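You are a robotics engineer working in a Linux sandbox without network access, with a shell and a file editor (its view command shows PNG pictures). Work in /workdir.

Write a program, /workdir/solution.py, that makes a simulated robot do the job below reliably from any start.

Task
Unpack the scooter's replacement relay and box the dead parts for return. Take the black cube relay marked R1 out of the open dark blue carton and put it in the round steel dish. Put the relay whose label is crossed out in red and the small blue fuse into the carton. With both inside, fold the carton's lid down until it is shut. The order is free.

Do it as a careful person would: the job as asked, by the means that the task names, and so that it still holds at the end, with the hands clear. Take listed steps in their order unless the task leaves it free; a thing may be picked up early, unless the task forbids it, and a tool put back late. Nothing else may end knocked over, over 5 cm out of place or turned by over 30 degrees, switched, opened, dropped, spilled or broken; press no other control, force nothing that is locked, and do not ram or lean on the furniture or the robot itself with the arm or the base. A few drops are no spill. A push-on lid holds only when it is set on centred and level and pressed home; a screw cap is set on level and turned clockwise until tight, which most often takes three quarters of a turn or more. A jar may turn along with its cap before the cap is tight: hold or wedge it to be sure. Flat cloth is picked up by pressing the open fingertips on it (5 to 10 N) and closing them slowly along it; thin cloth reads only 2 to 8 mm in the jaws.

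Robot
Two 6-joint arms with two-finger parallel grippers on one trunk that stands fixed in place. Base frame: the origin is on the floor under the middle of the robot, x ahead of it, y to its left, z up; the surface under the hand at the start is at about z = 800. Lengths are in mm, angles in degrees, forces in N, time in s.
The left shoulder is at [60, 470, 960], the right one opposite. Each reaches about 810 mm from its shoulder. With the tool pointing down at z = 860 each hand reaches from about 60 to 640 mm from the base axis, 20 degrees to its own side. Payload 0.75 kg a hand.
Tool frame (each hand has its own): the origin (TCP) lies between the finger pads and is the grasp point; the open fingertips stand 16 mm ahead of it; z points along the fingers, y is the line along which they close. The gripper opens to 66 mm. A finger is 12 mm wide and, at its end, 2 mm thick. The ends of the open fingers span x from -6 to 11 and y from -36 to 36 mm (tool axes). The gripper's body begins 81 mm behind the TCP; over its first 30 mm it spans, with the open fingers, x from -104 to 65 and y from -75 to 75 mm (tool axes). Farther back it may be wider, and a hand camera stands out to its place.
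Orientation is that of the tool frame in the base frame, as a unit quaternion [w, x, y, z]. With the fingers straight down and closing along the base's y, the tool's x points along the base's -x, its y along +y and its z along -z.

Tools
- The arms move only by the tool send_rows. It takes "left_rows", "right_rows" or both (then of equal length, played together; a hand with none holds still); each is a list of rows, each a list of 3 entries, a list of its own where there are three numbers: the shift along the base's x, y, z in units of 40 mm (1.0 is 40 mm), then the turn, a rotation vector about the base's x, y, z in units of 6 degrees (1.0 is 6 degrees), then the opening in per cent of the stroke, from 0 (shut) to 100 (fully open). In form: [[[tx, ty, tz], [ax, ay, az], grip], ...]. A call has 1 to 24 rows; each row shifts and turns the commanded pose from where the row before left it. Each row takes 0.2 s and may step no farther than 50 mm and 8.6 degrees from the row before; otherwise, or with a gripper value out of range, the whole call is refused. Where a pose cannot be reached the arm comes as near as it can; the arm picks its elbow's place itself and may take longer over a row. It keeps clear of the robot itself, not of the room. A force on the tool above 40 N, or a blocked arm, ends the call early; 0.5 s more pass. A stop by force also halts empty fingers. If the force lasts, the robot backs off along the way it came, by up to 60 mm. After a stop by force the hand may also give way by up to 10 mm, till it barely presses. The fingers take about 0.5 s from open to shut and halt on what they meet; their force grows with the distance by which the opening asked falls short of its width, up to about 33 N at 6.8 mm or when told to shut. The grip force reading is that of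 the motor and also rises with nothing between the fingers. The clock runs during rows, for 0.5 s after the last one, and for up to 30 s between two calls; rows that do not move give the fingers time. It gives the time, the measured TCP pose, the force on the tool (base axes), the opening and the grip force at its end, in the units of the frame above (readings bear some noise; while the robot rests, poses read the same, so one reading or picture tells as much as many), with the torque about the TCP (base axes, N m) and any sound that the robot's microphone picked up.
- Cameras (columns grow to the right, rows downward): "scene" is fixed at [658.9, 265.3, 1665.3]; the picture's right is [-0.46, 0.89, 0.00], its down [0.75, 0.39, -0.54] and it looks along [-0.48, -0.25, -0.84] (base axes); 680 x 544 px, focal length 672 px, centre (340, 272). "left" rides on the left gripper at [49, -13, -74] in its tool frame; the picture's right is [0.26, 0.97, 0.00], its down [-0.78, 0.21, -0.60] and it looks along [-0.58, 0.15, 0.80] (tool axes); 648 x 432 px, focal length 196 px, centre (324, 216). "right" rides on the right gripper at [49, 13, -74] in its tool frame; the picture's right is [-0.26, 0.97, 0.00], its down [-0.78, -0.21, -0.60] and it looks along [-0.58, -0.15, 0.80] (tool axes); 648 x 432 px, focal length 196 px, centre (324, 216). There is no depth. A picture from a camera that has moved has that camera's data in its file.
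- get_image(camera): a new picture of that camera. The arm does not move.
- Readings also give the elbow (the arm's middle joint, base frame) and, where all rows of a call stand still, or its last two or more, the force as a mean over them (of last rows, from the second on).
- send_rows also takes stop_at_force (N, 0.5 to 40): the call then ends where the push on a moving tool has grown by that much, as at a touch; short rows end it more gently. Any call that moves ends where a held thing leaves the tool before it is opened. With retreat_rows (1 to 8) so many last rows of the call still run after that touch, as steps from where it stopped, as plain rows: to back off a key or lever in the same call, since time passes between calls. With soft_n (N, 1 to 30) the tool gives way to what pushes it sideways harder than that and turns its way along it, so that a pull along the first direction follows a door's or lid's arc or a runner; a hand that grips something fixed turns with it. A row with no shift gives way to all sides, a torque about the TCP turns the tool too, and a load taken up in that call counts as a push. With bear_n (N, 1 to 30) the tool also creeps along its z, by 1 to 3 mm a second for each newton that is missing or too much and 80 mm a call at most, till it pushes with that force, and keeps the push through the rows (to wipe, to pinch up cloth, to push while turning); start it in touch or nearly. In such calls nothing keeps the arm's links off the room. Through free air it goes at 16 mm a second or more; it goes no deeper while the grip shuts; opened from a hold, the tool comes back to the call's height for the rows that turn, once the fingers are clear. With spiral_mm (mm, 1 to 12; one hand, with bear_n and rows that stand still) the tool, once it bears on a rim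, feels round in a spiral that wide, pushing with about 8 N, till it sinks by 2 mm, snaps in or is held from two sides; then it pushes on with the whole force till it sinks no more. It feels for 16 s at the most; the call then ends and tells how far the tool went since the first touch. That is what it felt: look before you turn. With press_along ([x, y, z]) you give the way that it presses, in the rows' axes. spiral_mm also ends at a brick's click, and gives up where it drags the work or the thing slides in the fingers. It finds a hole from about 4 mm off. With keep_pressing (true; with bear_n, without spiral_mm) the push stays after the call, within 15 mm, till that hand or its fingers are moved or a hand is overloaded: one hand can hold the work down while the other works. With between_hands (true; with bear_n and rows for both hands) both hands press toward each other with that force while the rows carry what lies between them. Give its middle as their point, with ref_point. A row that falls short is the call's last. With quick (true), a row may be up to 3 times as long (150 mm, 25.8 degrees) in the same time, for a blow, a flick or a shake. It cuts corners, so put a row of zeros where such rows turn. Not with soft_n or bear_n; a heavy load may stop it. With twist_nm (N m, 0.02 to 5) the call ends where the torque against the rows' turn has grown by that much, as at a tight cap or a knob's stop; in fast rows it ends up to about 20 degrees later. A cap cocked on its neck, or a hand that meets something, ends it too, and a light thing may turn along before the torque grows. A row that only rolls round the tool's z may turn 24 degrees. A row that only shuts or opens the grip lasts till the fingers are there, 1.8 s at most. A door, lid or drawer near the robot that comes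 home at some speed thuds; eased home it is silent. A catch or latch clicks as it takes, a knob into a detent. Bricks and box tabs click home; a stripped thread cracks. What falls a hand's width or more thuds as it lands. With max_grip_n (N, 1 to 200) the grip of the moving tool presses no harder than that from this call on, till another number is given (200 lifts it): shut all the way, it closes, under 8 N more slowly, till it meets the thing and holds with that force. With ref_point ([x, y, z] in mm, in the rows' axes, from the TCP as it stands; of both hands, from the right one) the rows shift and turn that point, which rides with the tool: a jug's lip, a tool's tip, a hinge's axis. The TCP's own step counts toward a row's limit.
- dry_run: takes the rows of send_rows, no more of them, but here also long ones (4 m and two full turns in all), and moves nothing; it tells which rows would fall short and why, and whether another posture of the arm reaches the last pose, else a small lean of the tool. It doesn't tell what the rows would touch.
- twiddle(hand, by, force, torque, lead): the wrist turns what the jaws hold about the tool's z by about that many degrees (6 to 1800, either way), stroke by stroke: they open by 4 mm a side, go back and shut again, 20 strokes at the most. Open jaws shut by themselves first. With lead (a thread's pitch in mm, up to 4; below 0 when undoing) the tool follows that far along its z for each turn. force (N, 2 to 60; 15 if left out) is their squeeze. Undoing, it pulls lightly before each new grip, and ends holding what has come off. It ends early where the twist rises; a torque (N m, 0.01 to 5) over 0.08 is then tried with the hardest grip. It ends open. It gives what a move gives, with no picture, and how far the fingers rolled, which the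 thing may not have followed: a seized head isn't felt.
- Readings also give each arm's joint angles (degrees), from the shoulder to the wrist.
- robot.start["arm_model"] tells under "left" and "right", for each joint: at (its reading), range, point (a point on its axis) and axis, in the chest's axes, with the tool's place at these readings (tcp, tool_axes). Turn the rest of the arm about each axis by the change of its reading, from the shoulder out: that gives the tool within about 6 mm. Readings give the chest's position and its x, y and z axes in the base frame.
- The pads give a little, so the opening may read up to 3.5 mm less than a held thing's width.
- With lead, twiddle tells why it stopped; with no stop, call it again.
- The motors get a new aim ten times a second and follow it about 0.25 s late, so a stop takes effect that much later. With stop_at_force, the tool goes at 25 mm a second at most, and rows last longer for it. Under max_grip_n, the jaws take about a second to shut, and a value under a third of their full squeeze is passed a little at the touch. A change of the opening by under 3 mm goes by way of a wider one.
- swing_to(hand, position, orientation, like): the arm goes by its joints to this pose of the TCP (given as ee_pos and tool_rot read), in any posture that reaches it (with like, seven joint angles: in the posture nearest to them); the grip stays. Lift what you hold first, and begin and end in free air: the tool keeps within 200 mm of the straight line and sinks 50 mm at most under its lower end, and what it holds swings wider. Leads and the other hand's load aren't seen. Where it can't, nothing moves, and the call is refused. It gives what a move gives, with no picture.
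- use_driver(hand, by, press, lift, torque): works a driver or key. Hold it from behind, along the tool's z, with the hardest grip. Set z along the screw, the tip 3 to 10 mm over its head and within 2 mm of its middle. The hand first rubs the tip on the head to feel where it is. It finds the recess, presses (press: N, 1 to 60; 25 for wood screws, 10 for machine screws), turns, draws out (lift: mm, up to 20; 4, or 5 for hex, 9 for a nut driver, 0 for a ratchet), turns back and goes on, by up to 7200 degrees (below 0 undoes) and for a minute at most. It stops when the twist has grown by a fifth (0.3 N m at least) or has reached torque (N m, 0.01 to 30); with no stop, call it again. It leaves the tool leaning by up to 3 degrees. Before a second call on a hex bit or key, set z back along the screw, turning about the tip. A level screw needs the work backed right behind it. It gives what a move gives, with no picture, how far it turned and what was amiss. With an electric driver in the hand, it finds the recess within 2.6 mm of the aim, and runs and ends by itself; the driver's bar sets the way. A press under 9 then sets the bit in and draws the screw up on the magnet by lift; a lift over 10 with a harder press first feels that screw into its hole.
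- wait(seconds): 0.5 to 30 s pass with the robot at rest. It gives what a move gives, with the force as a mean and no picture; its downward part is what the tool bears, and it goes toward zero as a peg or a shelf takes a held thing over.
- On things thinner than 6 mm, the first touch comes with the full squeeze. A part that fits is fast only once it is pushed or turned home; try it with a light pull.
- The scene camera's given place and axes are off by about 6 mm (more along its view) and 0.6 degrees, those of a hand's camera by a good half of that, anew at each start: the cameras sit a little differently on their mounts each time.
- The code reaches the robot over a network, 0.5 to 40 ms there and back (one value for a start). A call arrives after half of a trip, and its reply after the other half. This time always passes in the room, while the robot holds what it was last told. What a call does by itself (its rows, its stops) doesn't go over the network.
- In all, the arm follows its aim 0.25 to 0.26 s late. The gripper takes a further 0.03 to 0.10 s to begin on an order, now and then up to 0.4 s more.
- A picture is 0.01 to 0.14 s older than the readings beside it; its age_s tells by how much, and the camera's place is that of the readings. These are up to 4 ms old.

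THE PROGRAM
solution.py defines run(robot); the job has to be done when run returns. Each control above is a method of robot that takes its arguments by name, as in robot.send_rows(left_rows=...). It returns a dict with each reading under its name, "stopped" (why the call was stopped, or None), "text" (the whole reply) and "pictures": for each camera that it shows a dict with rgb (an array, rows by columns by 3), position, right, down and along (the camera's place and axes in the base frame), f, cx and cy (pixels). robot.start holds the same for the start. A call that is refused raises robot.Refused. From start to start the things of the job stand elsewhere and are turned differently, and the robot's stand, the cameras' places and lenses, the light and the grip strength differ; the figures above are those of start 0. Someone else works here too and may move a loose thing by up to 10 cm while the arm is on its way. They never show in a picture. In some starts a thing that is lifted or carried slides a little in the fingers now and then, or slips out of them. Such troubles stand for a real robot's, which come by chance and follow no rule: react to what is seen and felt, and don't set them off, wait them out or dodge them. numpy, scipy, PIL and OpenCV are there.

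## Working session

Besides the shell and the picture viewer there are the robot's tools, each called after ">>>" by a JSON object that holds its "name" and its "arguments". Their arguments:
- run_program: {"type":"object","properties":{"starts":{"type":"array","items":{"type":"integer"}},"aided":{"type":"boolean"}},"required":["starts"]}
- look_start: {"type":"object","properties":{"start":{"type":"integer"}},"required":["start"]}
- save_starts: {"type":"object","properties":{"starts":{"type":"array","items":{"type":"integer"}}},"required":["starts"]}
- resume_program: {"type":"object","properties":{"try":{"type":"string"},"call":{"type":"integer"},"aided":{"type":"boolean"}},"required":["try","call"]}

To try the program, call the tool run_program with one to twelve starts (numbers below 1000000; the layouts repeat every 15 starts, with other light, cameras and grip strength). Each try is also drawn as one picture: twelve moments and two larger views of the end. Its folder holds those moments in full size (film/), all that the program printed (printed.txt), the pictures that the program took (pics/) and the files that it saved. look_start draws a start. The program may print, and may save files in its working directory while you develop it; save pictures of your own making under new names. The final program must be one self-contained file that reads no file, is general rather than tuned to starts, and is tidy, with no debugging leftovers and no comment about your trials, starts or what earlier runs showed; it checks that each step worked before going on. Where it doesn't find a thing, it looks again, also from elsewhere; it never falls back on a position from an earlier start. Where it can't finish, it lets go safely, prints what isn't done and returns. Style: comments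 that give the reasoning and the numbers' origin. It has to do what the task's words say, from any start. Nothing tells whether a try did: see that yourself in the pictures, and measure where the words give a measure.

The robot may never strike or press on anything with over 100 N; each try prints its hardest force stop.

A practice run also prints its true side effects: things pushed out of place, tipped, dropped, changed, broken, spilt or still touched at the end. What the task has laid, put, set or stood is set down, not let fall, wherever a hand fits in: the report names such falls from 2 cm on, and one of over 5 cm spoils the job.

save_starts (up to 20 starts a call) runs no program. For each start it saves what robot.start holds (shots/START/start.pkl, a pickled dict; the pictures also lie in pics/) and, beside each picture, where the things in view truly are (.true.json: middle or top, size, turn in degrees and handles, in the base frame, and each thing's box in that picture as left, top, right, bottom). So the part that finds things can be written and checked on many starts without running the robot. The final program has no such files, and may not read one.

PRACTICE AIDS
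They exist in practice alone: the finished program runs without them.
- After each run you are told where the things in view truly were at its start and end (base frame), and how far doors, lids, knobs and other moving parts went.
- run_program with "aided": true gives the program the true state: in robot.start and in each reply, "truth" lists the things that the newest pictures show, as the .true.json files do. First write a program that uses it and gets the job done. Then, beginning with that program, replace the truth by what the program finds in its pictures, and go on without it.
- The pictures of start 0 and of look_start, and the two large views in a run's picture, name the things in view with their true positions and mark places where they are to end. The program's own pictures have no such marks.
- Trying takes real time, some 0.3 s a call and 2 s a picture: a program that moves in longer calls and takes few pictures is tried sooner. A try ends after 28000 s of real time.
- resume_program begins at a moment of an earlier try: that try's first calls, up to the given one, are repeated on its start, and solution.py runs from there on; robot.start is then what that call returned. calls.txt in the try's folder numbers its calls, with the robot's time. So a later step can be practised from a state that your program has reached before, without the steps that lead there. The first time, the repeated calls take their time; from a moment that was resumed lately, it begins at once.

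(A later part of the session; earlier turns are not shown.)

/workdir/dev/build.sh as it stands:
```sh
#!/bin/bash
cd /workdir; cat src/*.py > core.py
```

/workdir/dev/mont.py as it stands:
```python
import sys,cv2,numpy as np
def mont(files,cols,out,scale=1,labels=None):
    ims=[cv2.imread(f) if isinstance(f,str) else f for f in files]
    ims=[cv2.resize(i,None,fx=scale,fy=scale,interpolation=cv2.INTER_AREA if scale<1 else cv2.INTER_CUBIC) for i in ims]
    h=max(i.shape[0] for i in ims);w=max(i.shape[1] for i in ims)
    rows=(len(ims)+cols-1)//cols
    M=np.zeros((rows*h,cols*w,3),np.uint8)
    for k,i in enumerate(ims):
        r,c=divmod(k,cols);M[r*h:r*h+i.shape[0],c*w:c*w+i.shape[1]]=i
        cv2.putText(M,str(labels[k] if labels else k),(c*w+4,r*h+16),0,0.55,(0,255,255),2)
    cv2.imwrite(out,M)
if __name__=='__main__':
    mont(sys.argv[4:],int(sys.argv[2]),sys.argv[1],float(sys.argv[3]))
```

```bash
cd /workdir && cat src/e_job.py; cat dev/harness.py dev/stub.py dev/lg.py dev/t_near.py
```

```text
# ---------------------------------------------------------------------------------- the job

class Job:
    """The steps of the job, and how things stand."""

    def __init__(self, robot):
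        self.robot = robot
        self.arms = [Arm(robot, side) for side in ("left", "right")]
        self.start_views = {arm: [HandView(robot.start["pictures"][arm.side], arm.reading)] for arm in self.arms}
        self.scene_error = np.zeros(6)
        self.carton = self.dish = None
        self.things = {}      # the parts as last seen
        self.touched = set()  # the parts that a hand has been at: they may have tipped over
        self.lifted = set()   # the parts that were lifted and have not been set down since
        self.bumps = []       # where a finger came down on something unknown
        self.searched = 0     # how many places were looked from in this step
        self.shut = False

    def in_dish(self, point):
        return self.dish is not None and np.linalg.norm((point - self.dish)[:2]) < DISH_RADIUS - 12

    def floor_at(self, point):
        return TABLE + (CARTON_FLOOR if self.carton.holds(point) else DISH_FLOOR if self.in_dish(point) else 0)

    def is_home(self, thing):
        return self.in_dish(thing.foot) if thing.name == NEW_RELAY else self.carton.holds(thing.foot)

    def is_done(self, step):
        if step == LID or (self.shut and step != NEW_RELAY):
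            return self.shut
        return step in self.things and step not in self.lifted and self.is_home(self.things[step])

    # ------------------------------------------------------------------------------ looking

    def scene(self):
        view = View(self.robot.get_image(camera="scene")["pictures"]["scene"])
        view.correct(self.scene_error)
        return view

    def view_from(self, arm, x, y, z, turn, lean):
        """Bring the hand to a place given from the carton, y toward the arm's own side."""
        self.travel(arm, *arm.at_ease(self.carton.at(x, arm.sign * y, z), turn, lean))

    def calibrate(self, arm):
        """Look at the carton from afar, then from ever nearer with the wrist at different turns.
        All of the hand but its fingers stays above the open lid, which is 224 mm high."""
        views, scene = self.start_views.pop(arm, []) + [arm.picture()], self.scene()
        known = self.scene_error if any(other.calibrated for other in self.arms) else None
        if known is None or not carton_fits([scene], self.carton, least=25):
            self.carton = guess_carton([scene] + views, self.carton.lid if self.carton else LID_OPEN)
        self.carton, self.scene_error, arm.error = calibrate(scene, views, self.carton, known)
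        for place in ((-10, 200, 200, 45, 0), (-40, 70, 200, 100, 0), (-25, 25, 150, 55, 12)):
            self.view_from(arm, *place)
            views.append(arm.picture())
        self.carton, self.scene_error, arm.error = calibrate(scene, views, self.carton, known)
        if not carton_fits(views, self.carton, least=30 * len(views)):
            raise Setback("the pictures of the carton don't agree")
        arm.calibrated = True
        self.note(scene)
        self.note(views[-1])

    def track_carton(self, view):
        """The carton is loose, so its place is checked in every picture.  A hand's camera, being
        near, also refines it; a carton that is only hidden keeps its place."""
        near = isinstance(view, HandView)
        carton = fit_carton([view], self.carton)
        if carton_fits([view], carton, least=30):
            if near or not carton_fits([view], self.carton):
                self.carton = carton
        elif not carton_fits([view], self.carton, slack=15):   # more than the calibration leaves
            views = [view, self.scene()] if near else [view]
            carton = fit_carton(views, guess_carton(views, self.carton.lid))
            if carton_merit(views, carton) > carton_merit(views, self.carton) + 20:
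                self.carton = carton

    def note(self, view, area=AREA):
        """Add what the picture shows in this area.  What is known already is only refined: where
        it is hidden, a lookalike elsewhere must not take its place."""
        dish = find_dish(view, area if self.dish is None else around(self.dish, 20))
        if dish is not None:
            self.dish = dish
        for name in PARTS[:1] if self.shut else PARTS:
            if not any(arm.held and arm.held.name == name for arm in self.arms):
                where = around(self.things[name].foot, 25) if name in self.things else area
                found = (find_fuse(view, where, self.floor_at) if name == FUSE
                         else find_relay(view, name, where, self.floor_at, may_lie=name in self.touched))
                if found:
                    self.things[name] = found

    def look(self, arm):
        """Look round the hand, as far as a thing may have been moved or may have bounced."""
        view = arm.picture()
        self.track_carton(view)
        self.note(view, around(arm.tcp, 170))

    def overview(self):
        """With the arms out of the way, find everything anew; what is hidden keeps its place."""
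        for arm in self.arms:
            self.park(arm)
        view = self.scene()
        self.track_carton(view)
        things, dish, self.things, self.dish = self.things, self.dish, {}, None
        self.note(view)
        self.things, self.dish = {**things, **self.things}, dish if self.dish is None else self.dish
        return view

    def search(self, what, is_found):
        """Look over the whole bench, then with each hand into the carton and round it.  A further
        search in the same step goes on from the next of these, so that it sees something new."""
        places = ((-30, 25, 160, 55), (-10, 60, 160, 130), (-30, 210, 180, 45), (110, 230, 190, 90), (40, 330, 180, 45))
        lookouts = [None] + list(itertools.product(self.arms, places))
        for _ in lookouts:
            if is_found():
                return
            lookout, self.searched = lookouts[self.searched % len(lookouts)], self.searched + 1
            if lookout is None:
                self.overview()
            else:
                arm, place = lookout
                self.activate(arm)
                self.view_from(arm, *place, 10)
                self.look(arm)
        if not is_found():
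            raise Setback(f"the {what} is nowhere to be seen")

    def find(self, name):
        self.search(name, lambda: name in self.things)
        return self.things[name]

    def see(self, arm, name):
        """The part as the hand's camera shows it now."""
        self.things.pop(name, None)
        self.look(arm)
        if name not in self.things:
            raise Setback(f"the {name} is not where it was")
        return self.things[name]

    # ------------------------------------------------------------------------------ moving

    def obstacles(self, but):
        boxes = self.carton.walls() + self.bumps + [thing.box() for thing in self.things.values() if thing.name != but]
        if self.dish is not None:   # the dish's wall as eight flat pieces
            for axes in (rot(turn * UP) for turn in range(0, 360, 45)):
                boxes.append(Box(self.dish + axes @ (DISH_RADIUS - 3, 0, DISH_HEIGHT / 2), axes,
                                 (3.0, 20.0, DISH_HEIGHT / 2)))
        return boxes

    def travel(self, arm, tcp, tool):
        arm.rise(TRAVEL_HEIGHT)
        for pose in route(arm, (tcp, tool), self.carton) if self.carton else [(tcp, tool)]:
            arm.move(*pose, within=12)

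    def park(self, arm):
        """To its own side, out of the other hand's way and the scene camera's, looking inward."""
        pose = np.array([220, arm.sign * 310, TABLE + 270]), attitude(arm.sign * 90)
        if not arm.is_at(*pose, within=25):
            arm.rise(TRAVEL_HEIGHT)
            if not arm.held:   # shut fingers would hide the middle of the hand's picture
                arm.opening = STROKE
            self.travel(arm, *pose)

    def activate(self, arm):
        """Make room for this arm, and calibrate it when it is first needed."""
        for other in self.arms:
            if other is not arm or not arm.calibrated:
                self.park(other)
        if not arm.calibrated:
            self.calibrate(arm)

    # ------------------------------------------------------------------------------ the parts

    def spots(self, name):
        """Where the part may be set down: mid-dish, or in the carton clear of the lid."""
        if name == NEW_RELAY:
            return [self.dish + UP * DISH_FLOOR]
        return [self.carton.at(x, y, CARTON_FLOOR) for x, y in grid((-30, -10, 10), span(36, 12))]

    def grasp(self, arm, thing):
        return transfer(arm, thing, self.spots(thing.name), self.obstacles(but=thing.name))

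    def pick(self, arm, thing):
        """Look from above till the hand stands over the part, and once more just over it."""
        name = thing.name
        arm.rise(TRAVEL_HEIGHT)
        arm.opening = OPENING[name]
        for looks in range(5):
            plan = self.grasp(arm, thing)
            if plan is None:
                raise Setback(f"the {arm.side} hand can't get at the {name}")
            if looks and arm.is_at(hover(plan.tcp), plan.tool, within=20):
                break
            self.travel(arm, hover(plan.tcp), plan.tool)
            thing = self.see(arm, name)
            if self.is_done(name):
                return
        else:
            raise Setback(f"the {name} doesn't keep its place")
        arm.move(hover(plan.tcp), plan.tool, within=5)
        if arm.lower(plan.tcp + 32 * UP, plan.tool, fine=False):
            raise Setback(f"something is in the way over the {name}")
        seen = self.see(arm, name)
        turn = wrap(seen.yaw - thing.yaw, 180 if name == FUSE or thing.posture == "lying" else 90)
        if np.linalg.norm(seen.foot - thing.foot) > 9 or abs(turn) > 15 or seen.posture != thing.posture:
            raise Setback(f"the {name} has moved")
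        plan = plan._replace(tcp=plan.tcp + seen.foot - thing.foot, tool=rot(turn * UP) @ plan.tool)
        arm.move(np.r_[plan.tcp[:2], arm.tcp[2]], plan.tool, within=2.5)
        self.touched.add(name)
        # The fuse is 5 mm thick, less than the doubt about the height: the tips feel for the bench.
        if arm.lower(plan.tcp, plan.tool, beyond=12 if name == FUSE else 0) and arm.tcp[2] > plan.tcp[2] + 9:
            self.bumps += [Box(arm.tcp + arm.tool @ (TIP + (0, y, 0)), np.eye(3), (3.0, 3.0, 3.0))
                           for y in (-arm.opening / 2, arm.opening / 2)]
            raise Setback(f"a finger came down on something beside the {name}")
        # The jaws centre the part along their y.
        held = Held(name, (seen.foot - arm.tcp) @ arm.tool * (1, 0, 1), plan)
        del self.things[name]
        arm.jaws(0)
        arm.jaws(0)   # they may start up to 0.5 s late
        width = arm.reading.width
        if abs(width - WIDTH[name]) > 4.5:
            arm.jaws(OPENING[name])
            raise Setback(f"the jaws closed to {width:.0f} mm, which is not the {name}")
        arm.held, self.bumps = held, []
        self.lifted.add(name)
        arm.rise(TRAVEL_HEIGHT)

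    def set_down(self, arm, plan, early):
        """Lower the held part till it touches, at most `early` above the plan, and let go."""
        name = arm.held.name
        arm.move(hover(plan.tcp), plan.tool, within=5)
        # It may have slid down in the fingers, so the small steps begin 6 mm early.
        if not arm.lower(plan.tcp + 6 * UP, plan.tool, beyond=22) or arm.tcp[2] > plan.tcp[2] + early:
            raise Setback(f"the {name} did not touch down where it should")
        if name == FUSE:   # the fingertips touch too, and would drag the carton as they open
            arm.shift(10 * UP)   # the rest of the friction's way
        arm.held = None
        self.lifted.discard(name)
        arm.jaws(OPENING[name])
        arm.rise(TRAVEL_HEIGHT)

    def put(self, arm, tries):
        """Carry the held part over its place, look, set it down, and look again."""
        name, foot, grasp = arm.held
        self.track_carton(self.scene())
        for looks in range(5):
            plan = placing(arm, name, grasp.lean, foot, self.spots(name), self.obstacles(but=name))
            if plan is None:
                raise Setback(f"there is no room to set the {name} down")
            if looks and arm.is_at(hover(plan.tcp), plan.tool, within=20):
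                break
            self.travel(arm, hover(plan.tcp), plan.tool)
            if name == NEW_RELAY:
                self.dish = None
            self.look(arm)
            if name == NEW_RELAY and self.dish is None:
                raise Setback("the dish is not where it was")
        else:
            raise Setback(f"the place for the {name} doesn't keep still")
        # An early touch may be the dish's rim; if it comes again after a new look, the part has slid.
        self.set_down(arm, plan, early=22 if tries else 12)
        self.look(arm)

    def stow(self, name, tries):
        """Bring one part to its place and see it there.  One that fell there is set down anew."""
        if name == NEW_RELAY:
            self.search("dish", lambda: self.dish is not None)
        arm = next((arm for arm in self.arms if arm.held), None)
        if arm is None:
            thing = self.find(name)
            plans = {arm: self.grasp(arm, thing) for arm in self.arms}
            if self.is_home(thing) and (name not in self.lifted or tries > 3 or not any(plans.values())):
                self.lifted.discard(name)
                return
            if not any(plans.values()):
                del self.things[name]
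                raise Setback(f"neither hand can get at the {name}")
            arm = min(self.arms, key=lambda arm: plans[arm].cost if plans[arm] else np.inf)
            self.activate(arm)
            self.pick(arm, self.things[name])
        if arm.held:
            self.activate(arm)
            self.put(arm, tries)
        if not self.is_home(self.find(name)):
            raise Setback(f"the {name} is not in its place")

    # ------------------------------------------------------------------------------ the lid

    def lid_pose(self, arm, tool, angle, radius=125.0, y=55.0):
        """The pose that has the shut fingers' ends on the outside of a lid at this angle."""
        a = np.radians(angle)
        tip = self.carton.at(CARTON_HALF[0] - radius * np.cos(a), arm.sign * y, LID_HEIGHT + 2 + radius * np.sin(a))
        return tip - tool @ TIP, tool

    def lid_entry(self, arm, tool):
        """Beside the lid and then behind it: from above, the arm would not reach."""
        return [self.lid_pose(arm, tool, self.carton.lid + 24, 138, y) for y in (170, 55)]

    def lid_tool(self, arm, lean, side, spin):
        """The fingers lean away from the arm's shoulder, and the camera is on the outer side."""
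        return attitude(self.carton.yaw, lean, -arm.sign * side) @ rot(-arm.sign * spin * UP)

    def lid_cost(self, arm, lean, side, spin):
        tool = self.lid_tool(arm, lean, side, spin)
        (beside, _), (behind, _) = self.lid_entry(arm, tool)
        room = clearance(np.linspace(beside, behind, 8), tool, 0, self.carton.walls())
        way = np.array([beside, behind] + [self.lid_pose(arm, tool, angle)[0] for angle in (60, 0)])
        return strain(arm, way, tool, 530).max() + (max(25 - room, 0) / 4) ** 2 + (lean / 10) ** 2 + (side / 25) ** 2

    def shut_lid(self, tries):
        """Fold the lid down with the shut fingers, along its arc, so as not to shove the carton."""
        if tries:
            self.check_lid()
        else:
            self.overview()
        if not all(map(self.is_done, PARTS)):
            raise Setback("a part has left its place")
        choices = itertools.product(self.arms, (0, 8, 16, 24), (15, 25, 35, 45), (45, 90))
        arm, *angles = min(choices, key=lambda choice: self.lid_cost(*choice))
        self.activate(arm)
        arm.opening = 0
        for _ in range(3):
            carton, tool = self.carton, self.lid_tool(arm, *angles)
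            self.travel(arm, *self.lid_entry(arm, tool)[0])
            self.track_carton(self.scene())
            if np.linalg.norm(np.subtract(self.carton, carton)) < 15:
                break
        else:
            raise Setback("the carton doesn't keep its place")
        for pose in self.lid_entry(arm, tool):
            arm.move(*pose, step=20)
        for angle in np.arange(self.carton.lid, 10, -14):
            arm.move(*self.lid_pose(arm, tool, angle), within=None, step=8)
            self.carton = self.carton._replace(lid=angle)
        tcp = self.lid_pose(arm, tool, 0)[0]
        pressed = arm.lower(tcp, tool, beyond=12) and arm.tcp[2] < tcp[2] + 8
        self.carton = self.carton._replace(lid=0.0)
        self.check_lid()
        if not pressed or self.carton.lid > 5:
            raise Setback("the lid is not shut")
        self.shut = True

    def check_lid(self):
        """With the hands clear, measure the lid's angle from the scene and from both sides."""
        views = [self.overview()] + [arm.picture() for arm in self.arms if arm.calibrated]
        self.carton = fit_lid(views, self.carton)

    # ------------------------------------------------------------------------------ the whole

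    def attempt(self, action, *arguments):
        try:
            action(*arguments)
            return True
        except (Setback, self.robot.Refused) as why:
            print(f"Setback: {why}.")
            return False

    def take_step(self, step, tries):
        if not any(arm.calibrated for arm in self.arms):
            self.activate(self.arms[tries % 2])
        if step == LID:
            self.shut_lid(tries)
            print("The lid is shut.")
        else:
            self.stow(step, tries)
            print(f"The {step} is in its place.")
        self.searched = 0

    def put_back(self, arm):
        """Let go of a part that can't be brought to its place, where it was taken from."""
        if arm.held:
            plan = arm.held.grasp
            self.activate(arm)
            self.travel(arm, hover(plan.tcp), plan.tool)
            self.set_down(arm, plan, early=np.inf)

    def work(self):
        """Take the first step that isn't done, up to 8 times; the lid only when all parts are in."""
        tries = Counter()
        while True:
            undone = [step for step in PARTS if not self.is_done(step)] or [LID] * (not self.shut)
            held = [arm.held.name for arm in self.arms if arm.held]
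            step = next((step for step in held or undone if tries[step] < 8), None)
            if step is None:
                break
            self.attempt(self.take_step, step, tries[step])
            tries[step] += 1
            for arm in self.arms:
                if tries[step] == 8:
                    any(self.attempt(self.put_back, arm) for _ in range(3))
        for arm in self.arms:
            any(self.attempt(self.park, arm) for _ in range(3))
        for step in PARTS + (LID,):
            if not self.is_done(step):
                print("Not done: the lid is not shut." if step == LID else f"Not done: the {step} is not in its place.")


def run(robot):
    Job(robot).work()
"""Dev wrapper: logs every call, saves every picture with the state, compares sightings with the truth."""
import sys,pickle,time,traceback,numpy as np
sys.path.insert(0,'/workdir')
import core
np.set_printoptions(precision=1,suppress=True,linewidth=220)
class Tee:
    def __init__(s,*f):s.f=f
    def write(s,x):[f.write(x) for f in s.f]
    def flush(s):[f.flush() for f in s.f]
class Proxy:
    def __init__(s,r,log):
        s.r=r;s.start=r.start;s.Refused=r.Refused;s.log=log;s.n=0;s.last=r.start;s.truth=None;s.job=None;s.k=0;s.drops={};s.rng=np.random.default_rng(int(abs(r.start['left_ee_pos'][0])*10))
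    def where(s): return '/'.join(f.name for f in traceback.extract_stack() if f.filename.endswith('core.py') and f.name not in('work','attempt','take_step','send','run','<genexpr>'))
    def send_rows(s,**kw):
        side='left' if 'left_rows' in kw else 'right';rows=kw[side+'_rows'];a=s.job.arms[side=='right']
        if a.held and s.drops.get(a.held.name) and len(rows)>=3 and s.drops[a.held.name][0] in s.where():
            s.drops[a.held.name].pop(0);k=int(s.rng.integers(len(rows)//3,len(rows)));op=(a.reading.width+8)/.66
            rows=[[r[0],r[1],op if i>=k else r[2]] for i,r in enumerate(rows[:k+2])][:20]+[[[0,0,0],[0,0,0],g] for g in (op,0,0,0)]
            kw={side+'_rows':rows};print('      TEST drop of',a.held.name,'at row',k,file=s.log)
        rep=s.r.send_rows(**kw);s.last=rep;s.n+=1
        p,R=core.Reading(rep,side,a.model).corrected(a.error)
        ex=[l for l in rep['text'].split('\n') if not l.startswith(('left_','right_','t:','chest','left joints','right joints'))]
        print(f"{s.n} t{rep['t']:.0f} {side[0]} {s.where()} n{len(rows)} d{np.sum([r[0] for r in rows],0)*40} p{p} h{np.degrees(np.arctan2(R[1,0],R[0,0])):.0f} F{rep[side+'_force']} w{rep[side+'_gripper_width']} g{rep[side+'_grip_force']} r{a.posture(p,R)[0]:.0f}",ex or '',file=s.log)
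        return rep
    def get_image(s,camera):
        rep=s.r.get_image(camera=camera);s.truth=rep.get('truth');s.n+=1;s.k+=1;j=s.job
        pickle.dump(dict(s.last,pictures=rep['pictures'],truth=s.truth,arm_model=s.start['arm_model'],errors=[a.error for a in j.arms],scene_error=j.scene_error,carton=j.carton and tuple(j.carton),dish=j.dish,where=s.where()),open(f'snap_{s.n:03d}_{camera}.pkl','wb'))
        print(f"{s.n} PIC {camera} {s.where()}",file=s.log)
        if s.truth: print('      truth',' '.join(f"{t['name'][:7]}{np.array(t['centre'])}{t.get('yaw',t.get('now'))}/{t.get('tilt','')}" for t in s.truth if 'centre' in t and t['name'] in('relay','crossed-out relay','blown fuse','steel dish','controller carton','carton lid') and not(t['name']=='relay' and t['tilt']>170 and t['centre'][0]>500)),file=s.log)
        return rep
def run(robot,patch=None,drops=None):
    log=open('log.txt','w',buffering=1);out=sys.stdout;sys.stdout=Tee(out,log)
    P=Proxy(robot,log);pickle.dump(dict(robot.start),open('start.pkl','wb'))
    class J(core.Job):
        def note(s,view,*a,**k):
            old=dict(s.things);super().note(view,*a,**k);seen={n:t for n,t in s.things.items() if old.get(n) is not t}
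            print('      seen',' '.join(f"{n[:7]}{t.foot}{t.yaw:.0f} {t.posture} {t.score:.2f}" for n,t in seen.items()),'dish',s.dish,'carton',np.array(s.carton),core.carton_support(view,s.carton),file=log)
        def calibrate(s,arm):
            try: super().calibrate(arm)
            finally: print('      calib',arm.side,arm.error,s.scene_error,np.array(s.carton),file=log)
    if patch: J=patch(J)
    if drops: P.drops=drops
    P.job=j=J(P);t=time.process_time()
    try: j.work()
    finally:
        print(f'calls {P.n} pics {P.k} cpu {time.process_time()-t:.0f}');sys.stdout=out
import sys; sys.path.insert(0,'/workdir/dev')
from harness import run
import sys,re
# compact log: lg.py run [from [to]] [-l keeps lower steps]
a=[x for x in sys.argv[1:] if x[0]!='-'];lo=int(a[1]) if len(a)>1 else 0;hi=int(a[2]) if len(a)>2 else 9999
prev={};n=0;L=open(f'/workdir/runs/{a[0]}/log.txt').read().split('\n')
for i,l in enumerate(L):
    m=re.match(r'(\d+) ',l)
    if m:n=int(m.group(1))
    if l.strip().startswith('truth'):
        it=re.findall(r'([a-z][a-z ]*)(\[[^\]]*\]\S*)',l[12:]);ch=[(k,v) for k,v in it if prev.get(k.strip())!=v];prev.update({k.strip():v for k,v in it})
        if not ch: continue
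        l='   T '+' '.join(k+v for k,v in ch)
    if not lo<=n<=hi: continue
    if '-l' not in sys.argv and '/lower n1' in l and i+1<len(L) and '/lower n1' in L[i+1] and "['" not in l: continue
    if '-q' in sys.argv and m and "['" not in l and 'jaws' not in l and 'PIC' not in l: continue
    l=re.sub(r'stow/|activate/|/picture|/move|/shift','',l);l=re.sub(r'\s+',' ',l).replace('[ ','[').replace('. ',' ').replace('.]',']')
    print(l[:260])
import sys,time;sys.path.insert(0,'/workdir');sys.path.insert(0,'/workdir/dev')
from core import *
import pickle,types
from multiprocessing import Pool
d=pickle.load(open(f'/workdir/shots/0/start.pkl','rb'))
def one(a):
    name,post,side,dist=a;rng=np.random.default_rng(1);j=Job(types.SimpleNamespace(start=d));ok=0
    for k in range(10):
        j.carton=Carton(rng.choice([340,390]),rng.choice([0,50]),0,95);j.dish=j.carton.at(0,240,0);sg=1 if name==NEW_RELAY else -1
        u=rng.uniform(-45,45)
        p={'out':(u,sg*(95+dist)),'in':(u,sg*(92-dist)),'front':(-72+dist,u),'back':(72-dist,u)}[side]
        foot=j.carton.at(*p,0 if side=='out' else 4);th=Thing(name,foot,rng.uniform(0,360),post,1)
        ok+=any(j.grasp(arm,th) for arm in j.arms)
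    return ok
if __name__=='__main__':
  with Pool(2) as P:
    for name,post,sides in ((NEW_RELAY,'lying',('out','in','front','back')),(NEW_RELAY,'upright',('out','in')),(FUSE,'flat',('out',))):
        for side in sides: print(name,post,side,P.map(one,[(name,post,side,x) for x in (16,22,30,40,50,60)]),flush=True)
```

```bash
cd /workdir && bash dev/build.sh && cp dev/stub.py solution.py && python -c "import core" && echo ok
```

```text
ok
```

>>> {"name": "run_program", "arguments": {"starts": [734,22,104,2100,2101,2103,2104,2106], "aided": false}}

```text
start 734: the program ran to its end; ended at 223 s after 229 calls; force stops 0; side effects: none; picture: runs/017_start734/film.png
truly, at the start (base frame, mm): relay middle [390.0, 0.0, 824.0], turned -90.0 degrees; steel dish middle [403.0, 170.0, 812.0], turned 13.0 degrees; crossed-out relay middle [509.0, -223.0, 820.0], turned -39.0 degrees; controller carton top [390.0, 0.0, 804.0], turned -90.0 degrees; blown fuse middle [347.0, -180.0, 802.0], turned -90.0 degrees; controller carton middle [390.0, 0.0, 836.0], turned -90.0 degrees; carton lid middle [472.0, 0.0, 949.0], turned to 95.0 degrees (shut 0.0, open 170.0); blue ring lug middle [541.0, -126.0, 803.0], turned -85.0 degrees; relay middle [560.0, 0.0, 820.0], turned -40.0 degrees; relay middle [580.0, 130.0, 820.0], turned -76.0 degrees; green ring lug middle [575.0, -114.0, 803.0], turned -89.0 degrees
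truly, at the end (base frame, mm): relay middle [403.0, 172.0, 824.0], turned -91.0 degrees; steel dish middle [402.0, 172.0, 812.0], turned 13.0 degrees; controller carton middle [386.0, 3.0, 836.0], turned -91.0 degrees; carton lid middle [386.0, 3.0, 874.0], turned to -0.0 degrees (shut 0.0, open 170.0); right bench drawer middle [405.0, -290.0, 684.0], slid to 0.0 (shut 0.0, open 320.0); lead battery middle [590.0, 340.0, 851.0], turned 2.0 degrees; socket wrench middle [565.0, -334.0, 806.0], turned -81.0 degrees; left bench drawer middle [405.0, 390.0, 684.0], slid to 0.0 (shut 0.0, open 320.0)
truly, parts that move: carton lid turns from 0 (shut) to 170 (open) degrees: 95 at the start, -0 to 95.2 on the way, -0 at the end; left bench drawer slides from 0 (shut) to 320 (open) mm: 0 at the start, 0 to 0 on the way, 0 at the end; right bench drawer slides from 0 (shut) to 320 (open) mm: 0 at the start, 0 to 0 on the way, 0 at the end; tester power switch turns from -16 (shut) to 16 (open) degrees: -16 at the start, -16 to -16 on the way, -16 at the end; relay test button slides from 0 (shut) to 4 (open) mm: -0 at the start, -0 to -0 on the way, -0 at the end
The relay R1 is in its place.
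The blue fuse is in its place.
The crossed-out relay is in its place.
The lid is shut.
calls 229 pics 30 cpu 24

start 22: the program ran to its end; ended at 208 s after 213 calls; force stops 0; side effects: none; picture: runs/017_start22/film.png
truly, at the start (base frame, mm): relay middle [340.0, 50.0, 824.0], turned -90.0 degrees; steel dish middle [347.0, 288.0, 812.0], turned 73.0 degrees; crossed-out relay middle [417.0, -114.0, 820.0], turned 125.0 degrees; controller carton top [340.0, 50.0, 804.0], turned -90.0 degrees; blown fuse middle [297.0, -130.0, 802.0], turned -90.0 degrees; controller carton middle [340.0, 50.0, 836.0], turned -90.0 degrees; carton lid middle [422.0, 50.0, 949.0], turned to 95.0 degrees (shut 0.0, open 170.0); relay middle [530.0, 180.0, 820.0], turned -76.0 degrees; relay middle [510.0, 50.0, 820.0], turned -40.0 degrees; blue ring lug middle [491.0, -76.0, 803.0], turned -85.0 degrees; green ring lug middle [525.0, -64.0, 803.0], turned -89.0 degrees; lead battery middle [540.0, 390.0, 851.0], turned 2.0 degrees; car fuse middle [587.0, 248.0, 802.0], turned -60.0 degrees; yellow ring lug middle [559.0, -52.0, 803.0], turned -93.0 degrees; black ring lug middle [595.0, 58.0, 803.0], turned -90.0 degrees
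truly, at the end (base frame, mm): relay middle [349.0, 291.0, 824.0], turned -90.0 degrees; steel dish middle [344.0, 290.0, 812.0], turned 73.0 degrees; controller carton middle [337.0, 59.0, 836.0], turned -90.0 degrees; carton lid middle [337.0, 59.0, 874.0], turned to -0.0 degrees (shut 0.0, open 170.0); socket wrench middle [515.0, -284.0, 806.0], turned -82.0 degrees; lead battery middle [540.0, 390.0, 851.0], turned 2.0 degrees; right bench drawer middle [355.0, -240.0, 684.0], slid to 0.0 (shut 0.0, open 320.0); insulating tape middle [520.0, -440.0, 809.0], turned -90.0 degrees; relay middle [530.0, 180.0, 820.0], turned -76.0 degrees; left bench drawer middle [355.0, 440.0, 684.0], slid to 0.0 (shut 0.0, open 320.0); red bench probe middle [528.0, 454.0, 805.0], turned -174.0 degrees; blue ring lug middle [491.0, -76.0, 803.0], turned -85.0 degrees
truly, parts that move: carton lid turns from 0 (shut) to 170 (open) degrees: 95 at the start, -0 to 95.1 on the way, -0 at the end; left bench drawer slides from 0 (shut) to 320 (open) mm: 0 at the start, 0 to 0 on the way, 0 at the end; right bench drawer slides from 0 (shut) to 320 (open) mm: 0 at the start, 0 to 0 on the way, 0 at the end
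The relay R1 is in its place.
The blue fuse is in its place.
The crossed-out relay is in its place.
The lid is shut.
calls 213 pics 30 cpu 25

start 104: the program ran to its end; ended at 210 s after 221 calls; force stops 0; side effects: none; picture: runs/017_start104/film.png
truly, at the start (base frame, mm): relay middle [390.0, 0.0, 824.0], turned -90.0 degrees; steel dish middle [403.0, 170.0, 812.0], turned 13.0 degrees; crossed-out relay middle [509.0, -223.0, 820.0], turned -39.0 degrees; controller carton top [390.0, 0.0, 804.0], turned -90.0 degrees; blown fuse middle [347.0, -180.0, 802.0], turned -90.0 degrees; controller carton middle [390.0, 0.0, 836.0], turned -90.0 degrees; carton lid middle [472.0, 0.0, 949.0], turned to 95.0 degrees (shut 0.0, open 170.0); blue ring lug middle [541.0, -126.0, 803.0], turned -85.0 degrees; relay middle [560.0, 0.0, 820.0], turned -40.0 degrees; relay middle [580.0, 130.0, 820.0], turned -76.0 degrees; green ring lug middle [575.0, -114.0, 803.0], turned -89.0 degrees
truly, at the end (base frame, mm): relay middle [404.0, 171.0, 824.0], turned -91.0 degrees; steel dish middle [403.0, 171.0, 812.0], turned 13.0 degrees; controller carton middle [388.0, 8.0, 836.0], turned -91.0 degrees; carton lid middle [388.0, 8.0, 874.0], turned to -0.0 degrees (shut 0.0, open 170.0); lead battery middle [590.0, 340.0, 851.0], turned 2.0 degrees; right bench drawer middle [405.0, -290.0, 684.0], slid to 0.0 (shut 0.0, open 320.0); socket wrench middle [565.0, -334.0, 806.0], turned -81.0 degrees; left bench drawer middle [405.0, 390.0, 684.0], slid to 0.0 (shut 0.0, open 320.0)
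truly, parts that move: carton lid turns from 0 (shut) to 170 (open) degrees: 95 at the start, -0 to 95 on the way, -0 at the end; left bench drawer slides from 0 (shut) to 320 (open) mm: 0 at the start, 0 to 0 on the way, 0 at the end; right bench drawer slides from 0 (shut) to 320 (open) mm: 0 at the start, 0 to 0 on the way, 0 at the end; tester power switch turns from -16 (shut) to 16 (open) degrees: -16 at the start, -16 to -16 on the way, -16 at the end; relay test button slides from 0 (shut) to 4 (open) mm: -0 at the start, -0 to -0 on the way, -0 at the end
The relay R1 is in its place.
The blue fuse is in its place.
The crossed-out relay is in its place.
The lid is shut.
calls 221 pics 30 cpu 25

start 2100: the program ran to its end; ended at 207 s after 209 calls; force stops 0; side effects: none; picture: runs/017_start2100/film.png
truly, at the start (base frame, mm): relay middle [340.0, 50.0, 824.0], turned -90.0 degrees; steel dish middle [387.0, 262.0, 812.0], turned -74.0 degrees; crossed-out relay middle [336.0, -81.0, 820.0], turned 23.0 degrees; controller carton top [340.0, 50.0, 804.0], turned -90.0 degrees; blown fuse middle [297.0, -130.0, 802.0], turned -90.0 degrees; controller carton middle [340.0, 50.0, 836.0], turned -90.0 degrees; carton lid middle [422.0, 50.0, 949.0], turned to 95.0 degrees (shut 0.0, open 170.0); blue ring lug middle [491.0, -76.0, 803.0], turned -85.0 degrees; relay middle [530.0, 180.0, 820.0], turned -76.0 degrees; relay middle [510.0, 50.0, 820.0], turned -40.0 degrees; green ring lug middle [525.0, -64.0, 803.0], turned -89.0 degrees; lead battery middle [540.0, 390.0, 851.0], turned 2.0 degrees; yellow ring lug middle [559.0, -52.0, 803.0], turned -93.0 degrees; car fuse middle [587.0, 249.0, 802.0], turned -60.0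 degrees; blue phase wire middle [573.0, -179.0, 804.0]; socket wrench middle [515.0, -284.0, 806.0], turned -81.0 degrees
truly, at the end (base frame, mm): relay middle [388.0, 263.0, 824.0], turned -90.0 degrees; steel dish middle [387.0, 262.0, 812.0], turned -74.0 degrees; controller carton middle [338.0, 52.0, 836.0], turned -90.0 degrees; carton lid middle [338.0, 52.0, 874.0], turned to -0.0 degrees (shut 0.0, open 170.0); socket wrench middle [515.0, -284.0, 806.0], turned -81.0 degrees; lead battery middle [540.0, 390.0, 851.0], turned 2.0 degrees; right bench drawer middle [355.0, -240.0, 684.0], slid to 0.0 (shut 0.0, open 320.0); insulating tape middle [520.0, -440.0, 809.0], turned -90.0 degrees; relay middle [530.0, 180.0, 820.0], turned -76.0 degrees; left bench drawer middle [355.0, 440.0, 684.0], slid to 0.0 (shut 0.0, open 320.0); red bench probe middle [528.0, 454.0, 805.0], turned -174.0 degrees; blue ring lug middle [491.0, -76.0, 803.0], turned -85.0 degrees
truly, parts that move: carton lid turns from 0 (shut) to 170 (open) degrees: 95 at the start, -0 to 95 on the way, -0 at the end; left bench drawer slides from 0 (shut) to 320 (open) mm: 0 at the start, 0 to 0 on the way, 0 at the end; right bench drawer slides from 0 (shut) to 320 (open) mm: 0 at the start, 0 to 0 on the way, 0 at the end; tester power switch turns from -16 (shut) to 16 (open) degrees: -16 at the start, -16 to -16 on the way, -16 at the end; relay test button slides from 0 (shut) to 4 (open) mm: -0 at the start, -0 to -0 on the way, -0 at the end
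The relay R1 is in its place.
The blue fuse is in its place.
The crossed-out relay is in its place.
The lid is shut.
calls 209 pics 30 cpu 25

start 2101: the program ran to its end; ended at 201 s after 207 calls; force stops 0; side effects: none; picture: runs/017_start2101/film.png
truly, at the start (base frame, mm): relay middle [340.0, 0.0, 824.0], turned -90.0 degrees; steel dish middle [339.0, 273.0, 812.0], turned 136.0 degrees; crossed-out relay middle [296.0, -262.0, 820.0], turned 140.0 degrees; controller carton top [340.0, 0.0, 804.0], turned -90.0 degrees; blown fuse middle [297.0, -180.0, 802.0], turned -90.0 degrees; controller carton middle [340.0, 0.0, 836.0], turned -90.0 degrees; carton lid middle [422.0, 0.0, 949.0], turned to 95.0 degrees (shut 0.0, open 170.0); blue ring lug middle [491.0, -126.0, 803.0], turned -85.0 degrees; green ring lug middle [525.0, -114.0, 803.0], turned -89.0 degrees; relay middle [530.0, 130.0, 820.0], turned -76.0 degrees; socket wrench middle [515.0, -334.0, 806.0], turned -82.0 degrees; yellow ring lug middle [559.0, -102.0, 803.0], turned -93.0 degrees; blue phase wire middle [573.0, -229.0, 804.0]; green phase wire middle [594.0, -214.0, 804.0]
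truly, at the end (base frame, mm): relay middle [340.0, 276.0, 824.0], turned -89.0 degrees; steel dish middle [339.0, 273.0, 812.0], turned 136.0 degrees; controller carton middle [338.0, -3.0, 836.0], turned -90.0 degrees; carton lid middle [338.0, -3.0, 874.0], turned to -0.0 degrees (shut 0.0, open 170.0); socket wrench middle [515.0, -334.0, 806.0], turned -82.0 degrees; lead battery middle [540.0, 340.0, 851.0], turned 2.0 degrees; right bench drawer middle [355.0, -290.0, 684.0], slid to 0.0 (shut 0.0, open 320.0); left bench drawer middle [355.0, 390.0, 684.0], slid to 0.0 (shut 0.0, open 320.0); red bench probe middle [528.0, 404.0, 805.0], turned -174.0 degrees; insulating tape middle [520.0, -490.0, 809.0], turned -90.0 degrees; relay middle [530.0, 130.0, 820.0], turned -76.0 degrees
truly, parts that move: carton lid turns from 0 (shut) to 170 (open) degrees: 95 at the start, -0 to 95 on the way, -0 at the end; left bench drawer slides from 0 (shut) to 320 (open) mm: 0 at the start, 0 to 0 on the way, 0 at the end; right bench drawer slides from 0 (shut) to 320 (open) mm: 0 at the start, 0 to 0 on the way, 0 at the end; tester power switch turns from -16 (shut) to 16 (open) degrees: -16 at the start, -16 to -16 on the way, -16 at the end; relay test button slides from 0 (shut) to 4 (open) mm: -0 at the start, -0 to -0 on the way, -0 at the end
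The relay R1 is in its place.
The blue fuse is in its place.
The crossed-out relay is in its place.
The lid is shut.
calls 207 pics 30 cpu 26

start 2103: the program ran to its end; ended at 205 s after 207 calls; force stops 0; side effects: none; picture: runs/017_start2103/film.png
truly, at the start (base frame, mm): relay middle [340.0, 0.0, 824.0], turned -90.0 degrees; steel dish middle [275.0, 257.0, 812.0], turned -133.0 degrees; crossed-out relay middle [385.0, -231.0, 820.0], turned 105.0 degrees; controller carton top [340.0, 0.0, 804.0], turned -90.0 degrees; blown fuse middle [297.0, -180.0, 802.0], turned -90.0 degrees; controller carton middle [340.0, 0.0, 836.0], turned -90.0 degrees; carton lid middle [422.0, 0.0, 949.0], turned to 95.0 degrees (shut 0.0, open 170.0); blue ring lug middle [491.0, -126.0, 803.0], turned -85.0 degrees; relay middle [510.0, 0.0, 820.0], turned -40.0 degrees; green ring lug middle [525.0, -114.0, 803.0], turned -89.0 degrees; relay middle [530.0, 130.0, 820.0], turned -76.0 degrees; socket wrench middle [515.0, -334.0, 806.0], turned -81.0 degrees; yellow ring lug middle [559.0, -102.0, 803.0], turned -93.0 degrees; blue phase wire middle [573.0, -229.0, 804.0]; green phase wire middle [594.0, -214.0, 804.0]; yellow phase wire middle [614.0, -199.0, 804.0]
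truly, at the end (base frame, mm): relay middle [275.0, 259.0, 824.0], turned -91.0 degrees; steel dish middle [274.0, 258.0, 812.0], turned -133.0 degrees; controller carton middle [337.0, -5.0, 836.0], turned -90.0 degrees; carton lid middle [337.0, -5.0, 874.0], turned to -0.0 degrees (shut 0.0, open 170.0); socket wrench middle [515.0, -334.0, 806.0], turned -81.0 degrees; lead battery middle [540.0, 340.0, 851.0], turned 2.0 degrees; right bench drawer middle [355.0, -290.0, 684.0], slid to 0.0 (shut 0.0, open 320.0); blue ring lug middle [491.0, -126.0, 803.0], turned -85.0 degrees; left bench drawer middle [355.0, 390.0, 684.0], slid to 0.0 (shut 0.0, open 320.0); red bench probe middle [528.0, 404.0, 805.0], turned -174.0 degrees; insulating tape middle [520.0, -490.0, 809.0], turned -90.0 degrees; relay middle [530.0, 130.0, 820.0], turned -76.0 degrees
truly, parts that move: carton lid turns from 0 (shut) to 170 (open) degrees: 95 at the start, -0 to 95.1 on the way, -0 at the end; left bench drawer slides from 0 (shut) to 320 (open) mm: 0 at the start, 0 to 0 on the way, 0 at the end; right bench drawer slides from 0 (shut) to 320 (open) mm: 0 at the start, 0 to 0 on the way, 0 at the end; tester power switch turns from -16 (shut) to 16 (open) degrees: -16 at the start, -16 to -16 on the way, -16 at the end; relay test button slides from 0 (shut) to 4 (open) mm: -0 at the start, -0 to -0 on the way, -0 at the end
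The relay R1 is in its place.
The blue fuse is in its place.
The crossed-out relay is in its place.
The lid is shut.
calls 207 pics 30 cpu 29

start 2104: the program ran to its end; ended at 285 s after 258 calls; force stops 0; side effects: none; picture: runs/017_start2104/film.png
truly, at the start (base frame, mm): relay middle [340.0, 0.0, 824.0], turned -90.0 degrees; steel dish middle [347.0, 261.0, 812.0], turned -44.0 degrees; crossed-out relay middle [441.0, -225.0, 820.0], turned -58.0 degrees; controller carton top [340.0, 0.0, 804.0], turned -90.0 degrees; blown fuse middle [297.0, -180.0, 802.0], turned -90.0 degrees; controller carton middle [340.0, 0.0, 836.0], turned -90.0 degrees; carton lid middle [422.0, 0.0, 949.0], turned to 95.0 degrees (shut 0.0, open 170.0); blue ring lug middle [491.0, -126.0, 803.0], turned -85.0 degrees; green ring lug middle [525.0, -114.0, 803.0], turned -89.0 degrees; relay middle [530.0, 130.0, 820.0], turned -76.0 degrees; relay middle [510.0, 0.0, 820.0], turned -40.0 degrees; socket wrench middle [515.0, -334.0, 806.0], turned -82.0 degrees; yellow ring lug middle [559.0, -102.0, 803.0], turned -93.0 degrees; blue phase wire middle [573.0, -229.0, 804.0]; green phase wire middle [594.0, -214.0, 804.0]; lead battery middle [540.0, 340.0, 851.0], turned 2.0 degrees
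truly, at the end (base frame, mm): relay middle [348.0, 262.0, 824.0], turned -90.0 degrees; steel dish middle [347.0, 261.0, 812.0], turned -44.0 degrees; controller carton middle [337.0, 4.0, 836.0], turned -90.0 degrees; carton lid middle [337.0, 4.0, 874.0], turned to -0.0 degrees (shut 0.0, open 170.0); lead battery middle [540.0, 340.0, 851.0], turned 2.0 degrees; socket wrench middle [515.0, -334.0, 806.0], turned -82.0 degrees; right bench drawer middle [355.0, -290.0, 684.0], slid to 0.0 (shut 0.0, open 320.0); left bench drawer middle [355.0, 390.0, 684.0], slid to 0.0 (shut 0.0, open 320.0); red bench probe middle [528.0, 404.0, 805.0], turned -174.0 degrees; blue ring lug middle [491.0, -126.0, 803.0], turned -85.0 degrees; insulating tape middle [520.0, -490.0, 809.0], turned -90.0 degrees; relay middle [530.0, 130.0, 820.0], turned -76.0 degrees
truly, parts that move: carton lid turns from 0 (shut) to 170 (open) degrees: 95 at the start, -0 to 95.1 on the way, -0 at the end; left bench drawer slides from 0 (shut) to 320 (open) mm: 0 at the start, 0 to 0 on the way, 0 at the end; right bench drawer slides from 0 (shut) to 320 (open) mm: 0 at the start, 0 to 0 on the way, 0 at the end; tester power switch turns from -16 (shut) to 16 (open) degrees: -16 at the start, -16 to -16 on the way, -16 at the end; relay test button slides from 0 (shut) to 4 (open) mm: -0 at the start, -0 to -0 on the way, -0 at the end
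The relay R1 is in its place.
The blue fuse is in its place.
The crossed-out relay is in its place.
Setback: a part has left its place.
Setback: the relay R1 is not where it was.
The relay R1 is in its place.
Setback: a part has left its place.
The relay R1 is in its place.
Setback: a part has left its place.
Setback: the relay R1 is not where it was.
Setback: the relay R1 is not where it was.
The relay R1 is in its place.
The lid is shut.
calls 258 pics 51 cpu 57

start 2106: the program ran to its end; ended at 210 s after 220 calls; force stops 0; side effects: none; picture: runs/017_start2106/film.png
truly, at the start (base frame, mm): relay middle [340.0, 0.0, 824.0], turned -90.0 degrees; steel dish middle [411.0, 191.0, 812.0], turned 99.0 degrees; crossed-out relay middle [361.0, -284.0, 820.0], turned -76.0 degrees; controller carton top [340.0, 0.0, 804.0], turned -90.0 degrees; blown fuse middle [297.0, -180.0, 802.0], turned -90.0 degrees; controller carton middle [340.0, 0.0, 836.0], turned -90.0 degrees; carton lid middle [422.0, 0.0, 949.0], turned to 95.0 degrees (shut 0.0, open 170.0); blue ring lug middle [491.0, -126.0, 803.0], turned -85.0 degrees; relay middle [530.0, 130.0, 820.0], turned -76.0 degrees; relay middle [510.0, 0.0, 820.0], turned -40.0 degrees; green ring lug middle [525.0, -114.0, 803.0], turned -89.0 degrees; socket wrench middle [515.0, -334.0, 806.0], turned -82.0 degrees; yellow ring lug middle [559.0, -102.0, 803.0], turned -93.0 degrees; blue phase wire middle [573.0, -229.0, 804.0]
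truly, at the end (base frame, mm): relay middle [413.0, 193.0, 824.0], turned -91.0 degrees; steel dish middle [411.0, 191.0, 812.0], turned 99.0 degrees; controller carton middle [337.0, 7.0, 836.0], turned -90.0 degrees; carton lid middle [337.0, 7.0, 874.0], turned to -0.0 degrees (shut 0.0, open 170.0); lead battery middle [540.0, 340.0, 851.0], turned 2.0 degrees; socket wrench middle [515.0, -334.0, 806.0], turned -82.0 degrees; right bench drawer middle [355.0, -290.0, 684.0], slid to 0.0 (shut 0.0, open 320.0); left bench drawer middle [355.0, 390.0, 684.0], slid to 0.0 (shut 0.0, open 320.0); red bench probe middle [528.0, 404.0, 805.0], turned -174.0 degrees; blue ring lug middle [491.0, -126.0, 803.0], turned -85.0 degrees; insulating tape middle [520.0, -490.0, 809.0], turned -90.0 degrees; relay middle [530.0, 130.0, 820.0], turned -76.0 degrees; green ring lug middle [525.0, -114.0, 803.0], turned -89.0 degrees; blue phase wire middle [573.0, -229.0, 804.0]
truly, parts that move: carton lid turns from 0 (shut) to 170 (open) degrees: 95 at the start, -0 to 95.1 on the way, -0 at the end; left bench drawer slides from 0 (shut) to 320 (open) mm: 0 at the start, 0 to 0 on the way, 0 at the end; right bench drawer slides from 0 (shut) to 320 (open) mm: 0 at the start, 0 to 0 on the way, 0 at the end; tester power switch turns from -16 (shut) to 16 (open) degrees: -16 at the start, -16 to -16 on the way, -16 at the end
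The relay R1 is in its place.
The blue fuse is in its place.
The crossed-out relay is in its place.
The lid is shut.
calls 220 pics 32 cpu 24
```

```bash
cd /workdir && python dev/lg.py 017_start2104 170 260 -q | cut -c1-230
```

```text
182 t169 r put/set_down/jaws n1 d[0 0 0] p[307.6 29.5 838.1] h-0 F[-4.3, -9.7, -0.1] w46.0 g0.1 r558 
185 PIC right put/look
 seen relay R[346.7 274.6 803 ]271 upright 0.84 blue fu[329.3 -9.8 804 ]-167 flat 1.00 crossed[311 30.2 804 ]0 upright 0.92 dish [346 273.8 800 ] carton [337.6 5.1 0.6 95.3] (58, 0)
The crossed-out relay is in its place.
188 PIC scene shut_lid/overview/scene
 seen relay R[522.1 352 800 ]93 lying 0.81 blue fu[329.4 -7 804 ]-163 flat 0.99 crossed[312 30.5 804 ]-1 upright 0.77 dish [345.5 266.5 800 ] carton [337.6 5.1 0.6 95.3] (102, 0)
Setback: a part has left its place.
190 PIC left pick/see/look
 seen dish [346.5 269 800 ] carton [337.6 5.1 0.6 95.3] (0, 4)
Setback: the relay R1 is not where it was.
193 PIC scene find/search/overview/scene
 seen blue fu[329.3 -7 804 ]-163 flat 0.99 crossed[312 30.5 804 ]-1 upright 0.77 dish [345.5 266.5 800 ] carton [337.6 5.1 0.6 95.3] (102, 0)
195 PIC left find/search/look
 seen blue fu[331.2 -10.8 804 ]-166 flat 0.94 crossed[313.5 28.4 804 ]0 upright 0.92 dish [348 263 800] carton [341 2.2 0.3 95.3] (62, 0)
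197 PIC left find/search/look
 seen blue fu[331.7 -9 804 ]-166 flat 0.99 crossed[312.9 30.3 804 ]1 upright 0.88 dish [348 263 800] carton [340.6 4.9 1.4 95.3] (94, 0)
199 PIC left find/search/look
 seen blue fu[329.6 -10.3 804 ]-178 flat 0.99 crossed[311.4 30.4 804 ]-1 upright 0.81 relay R[344.9 268.5 803 ]270 upright 0.88 dish [344.5 268.5 800 ] carton [339.1 4.2 -0.1 95.3] (51, 0)
The relay R1 is in its place.
201 PIC scene shut_lid/check_lid/overview/scene
 seen relay R[521.9 352 800 ]96 lying 0.82 blue fu[329.4 -7 804 ]-163 flat 0.99 crossed[312 30.5 804 ]-1 upright 0.78 dish [345.5 266.5 800 ] carton [339.1 4.2 -0.1 95.3] (95, 0)
202 PIC left shut_lid/check_lid
203 PIC right shut_lid/check_lid
Setback: a part has left its place.
205 PIC left pick/see/look
 seen relay R[344.9 265.9 803 ]271 upright 0.74 dish [346.5 267.5 800 ] carton [339.1 4.2 -0.1 95 ] (0, 0)
The relay R1 is in its place.
208 PIC scene shut_lid/check_lid/overview/scene
 seen relay R[521.9 352 800 ]96 lying 0.82 blue fu[329.4 -7 804 ]-163 flat 0.99 crossed[312 30.5 804 ]-1 upright 0.78 dish [345.5 266.5 800 ] carton [339.1 4.2 -0.1 95 ] (96, 0)
209 PIC left shut_lid/check_lid
210 PIC right shut_lid/check_lid
Setback: a part has left its place.
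213 PIC left pick/see/look
 seen dish [345 267.5 800 ] carton [339.1 4.2 -0.1 95 ] (0, 0)
Setback: the relay R1 is not where it was.
216 PIC scene find/search/overview/scene
 seen relay R[521.9 352 800 ]95 lying 0.82 blue fu[329.3 -7 804 ]-163 flat 0.99 crossed[312 30.5 804 ]-1 upright 0.77 dish [345.5 266.5 800 ] carton [339.1 4.2 -0.1 95 ] (98, 0)
219 PIC left pick/see/look
 seen dish [346.5 267.5 800 ] carton [339.1 4.2 -0.1 95 ] (0, 0)
Setback: the relay R1 is not where it was.
223 PIC left find/search/look
 seen blue fu[331 -10.8 804 ]-165 flat 0.98 crossed[312.9 28.6 804 ]0 upright 0.91 dish [343 264 800] carton [340.6 2.5 1.1 95 ] (64, 0)
225 PIC left find/search/look
 seen blue fu[331.2 -8.8 804 ]-164 flat 0.98 crossed[312.8 30.5 804 ]0 upright 0.89 dish [343 264 800] carton [340.6 5 1.2 95 ] (90, 0)
227 PIC left find/search/look
 seen blue fu[328.7 -8.9 804 ]-178 flat 0.98 crossed[310.3 31.5 804 ]-1 upright 0.82 relay R[344.6 268.8 803 ]269 upright 0.88 dish [344 268 800] carton [338 5.9 0.1 95 ] (55, 0)
The relay R1 is in its place.
229 PIC scene shut_lid/check_lid/overview/scene
 seen blue fu[329.4 -7 804 ]-163 flat 0.99 crossed[312 30.5 804 ]-1 upright 0.77 dish [345.5 266.5 800 ] carton [338 5.9 0.1 95 ] (97, 0)
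230 PIC left shut_lid/check_lid
231 PIC right shut_lid/check_lid
233 PIC scene shut_lid/scene
256 PIC scene shut_lid/check_lid/overview/scene
 seen relay R[344.6 270 803 ]271 upright 0.81 dish [345.5 265 800 ] carton [338 5.9 0.1 0 ] (121, 0)
257 PIC left shut_lid/check_lid
258 PIC right shut_lid/check_lid
The lid is shut.
calls 258 pics 51 cpu 57
```

```bash
cd /workdir && cat dev/snap.py; ls runs/017_start2104 | head -80
```

```text
import sys;sys.path.insert(0,'/workdir');sys.path.insert(0,'/workdir/dev')
from core import *
import pickle,glob
from mont import mont
np.set_printoptions(precision=1,suppress=True,linewidth=200)
def load(f):
    if not f.endswith('pkl'):
        r,n=f.split(':');f=glob.glob(f'/workdir/runs/{r}/snap_{int(n):03d}_*.pkl')[0]
    d=pickle.load(open(f,'rb'));cam=f[:-4].split('_')[-1];pic=d['pictures'][cam]
    if cam=='scene': v=View(pic);v.correct(d['scene_error'])
    else: v=HandView(pic,Reading(d,cam,d['arm_model'][cam]));v.correct(d['errors'][cam=='right'])
    v.bgr=np.ascontiguousarray(pic['rgb'][...,::-1]);v.d=d;v.cam=cam;v.file=f
    v.carton=Carton(*d['carton']) if d['carton'] else None
    return v
def draw(v,c=None):
    im=v.bgr.copy();c=c or v.carton
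    if c:
        _,px,n,m=carton_outline(v,c);i,o=px-m*n,px+m*n
        ag=(sample(v.wood,i)>.5)|(sample(v.card,o)>.8);su=(sample(v.maybe_card,i)>.5)&(sample(v.light,o)>-.8)&~ag
        for p,a,s in zip(px,ag,su): cv2.circle(im,tuple(int(round(x)) for x in p),2,(0,0,255) if a else (0,255,0) if s else (255,255,255),-1)
    return im
if __name__=='__main__':
    V=[load(a) for a in sys.argv[3:]]
    mont([draw(v) for v in V],int(sys.argv[1]),'/workdir/dev/m1.png',float(sys.argv[2]),sys.argv[3:])
calls.txt
film
film.png
log.txt
pics
printed.txt
snap_003_left.pkl
snap_004_scene.pkl
snap_006_left.pkl
snap_008_left.pkl
snap_010_left.pkl
snap_012_left.pkl
snap_020_left.pkl
snap_040_scene.pkl
snap_043_left.pkl
snap_064_left.pkl
snap_066_right.pkl
snap_067_scene.pkl
snap_069_right.pkl
snap_071_right.pkl
snap_073_right.pkl
snap_075_right.pkl
snap_086_right.pkl
snap_100_scene.pkl
snap_102_right.pkl
snap_127_right.pkl
snap_131_right.pkl
snap_140_right.pkl
snap_158_scene.pkl
snap_162_right.pkl
snap_185_right.pkl
snap_188_scene.pkl
snap_190_left.pkl
snap_193_scene.pkl
snap_195_left.pkl
snap_197_left.pkl
snap_199_left.pkl
snap_201_scene.pkl
snap_202_left.pkl
snap_203_right.pkl
snap_205_left.pkl
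snap_208_scene.pkl
snap_209_left.pkl
snap_210_right.pkl
snap_213_left.pkl
snap_216_scene.pkl
snap_219_left.pkl
snap_223_left.pkl
snap_225_left.pkl
snap_227_left.pkl
snap_229_scene.pkl
snap_230_left.pkl
snap_231_right.pkl
snap_233_scene.pkl
snap_256_scene.pkl
snap_257_left.pkl
snap_258_right.pkl
solution.py
start.pkl
```

```bash
cd /workdir/dev && python snap.py 2 1.3 017_start2104:188 017_start2104:190 017_start2104:205 017_start2104:256
```

```text
(no output)
```

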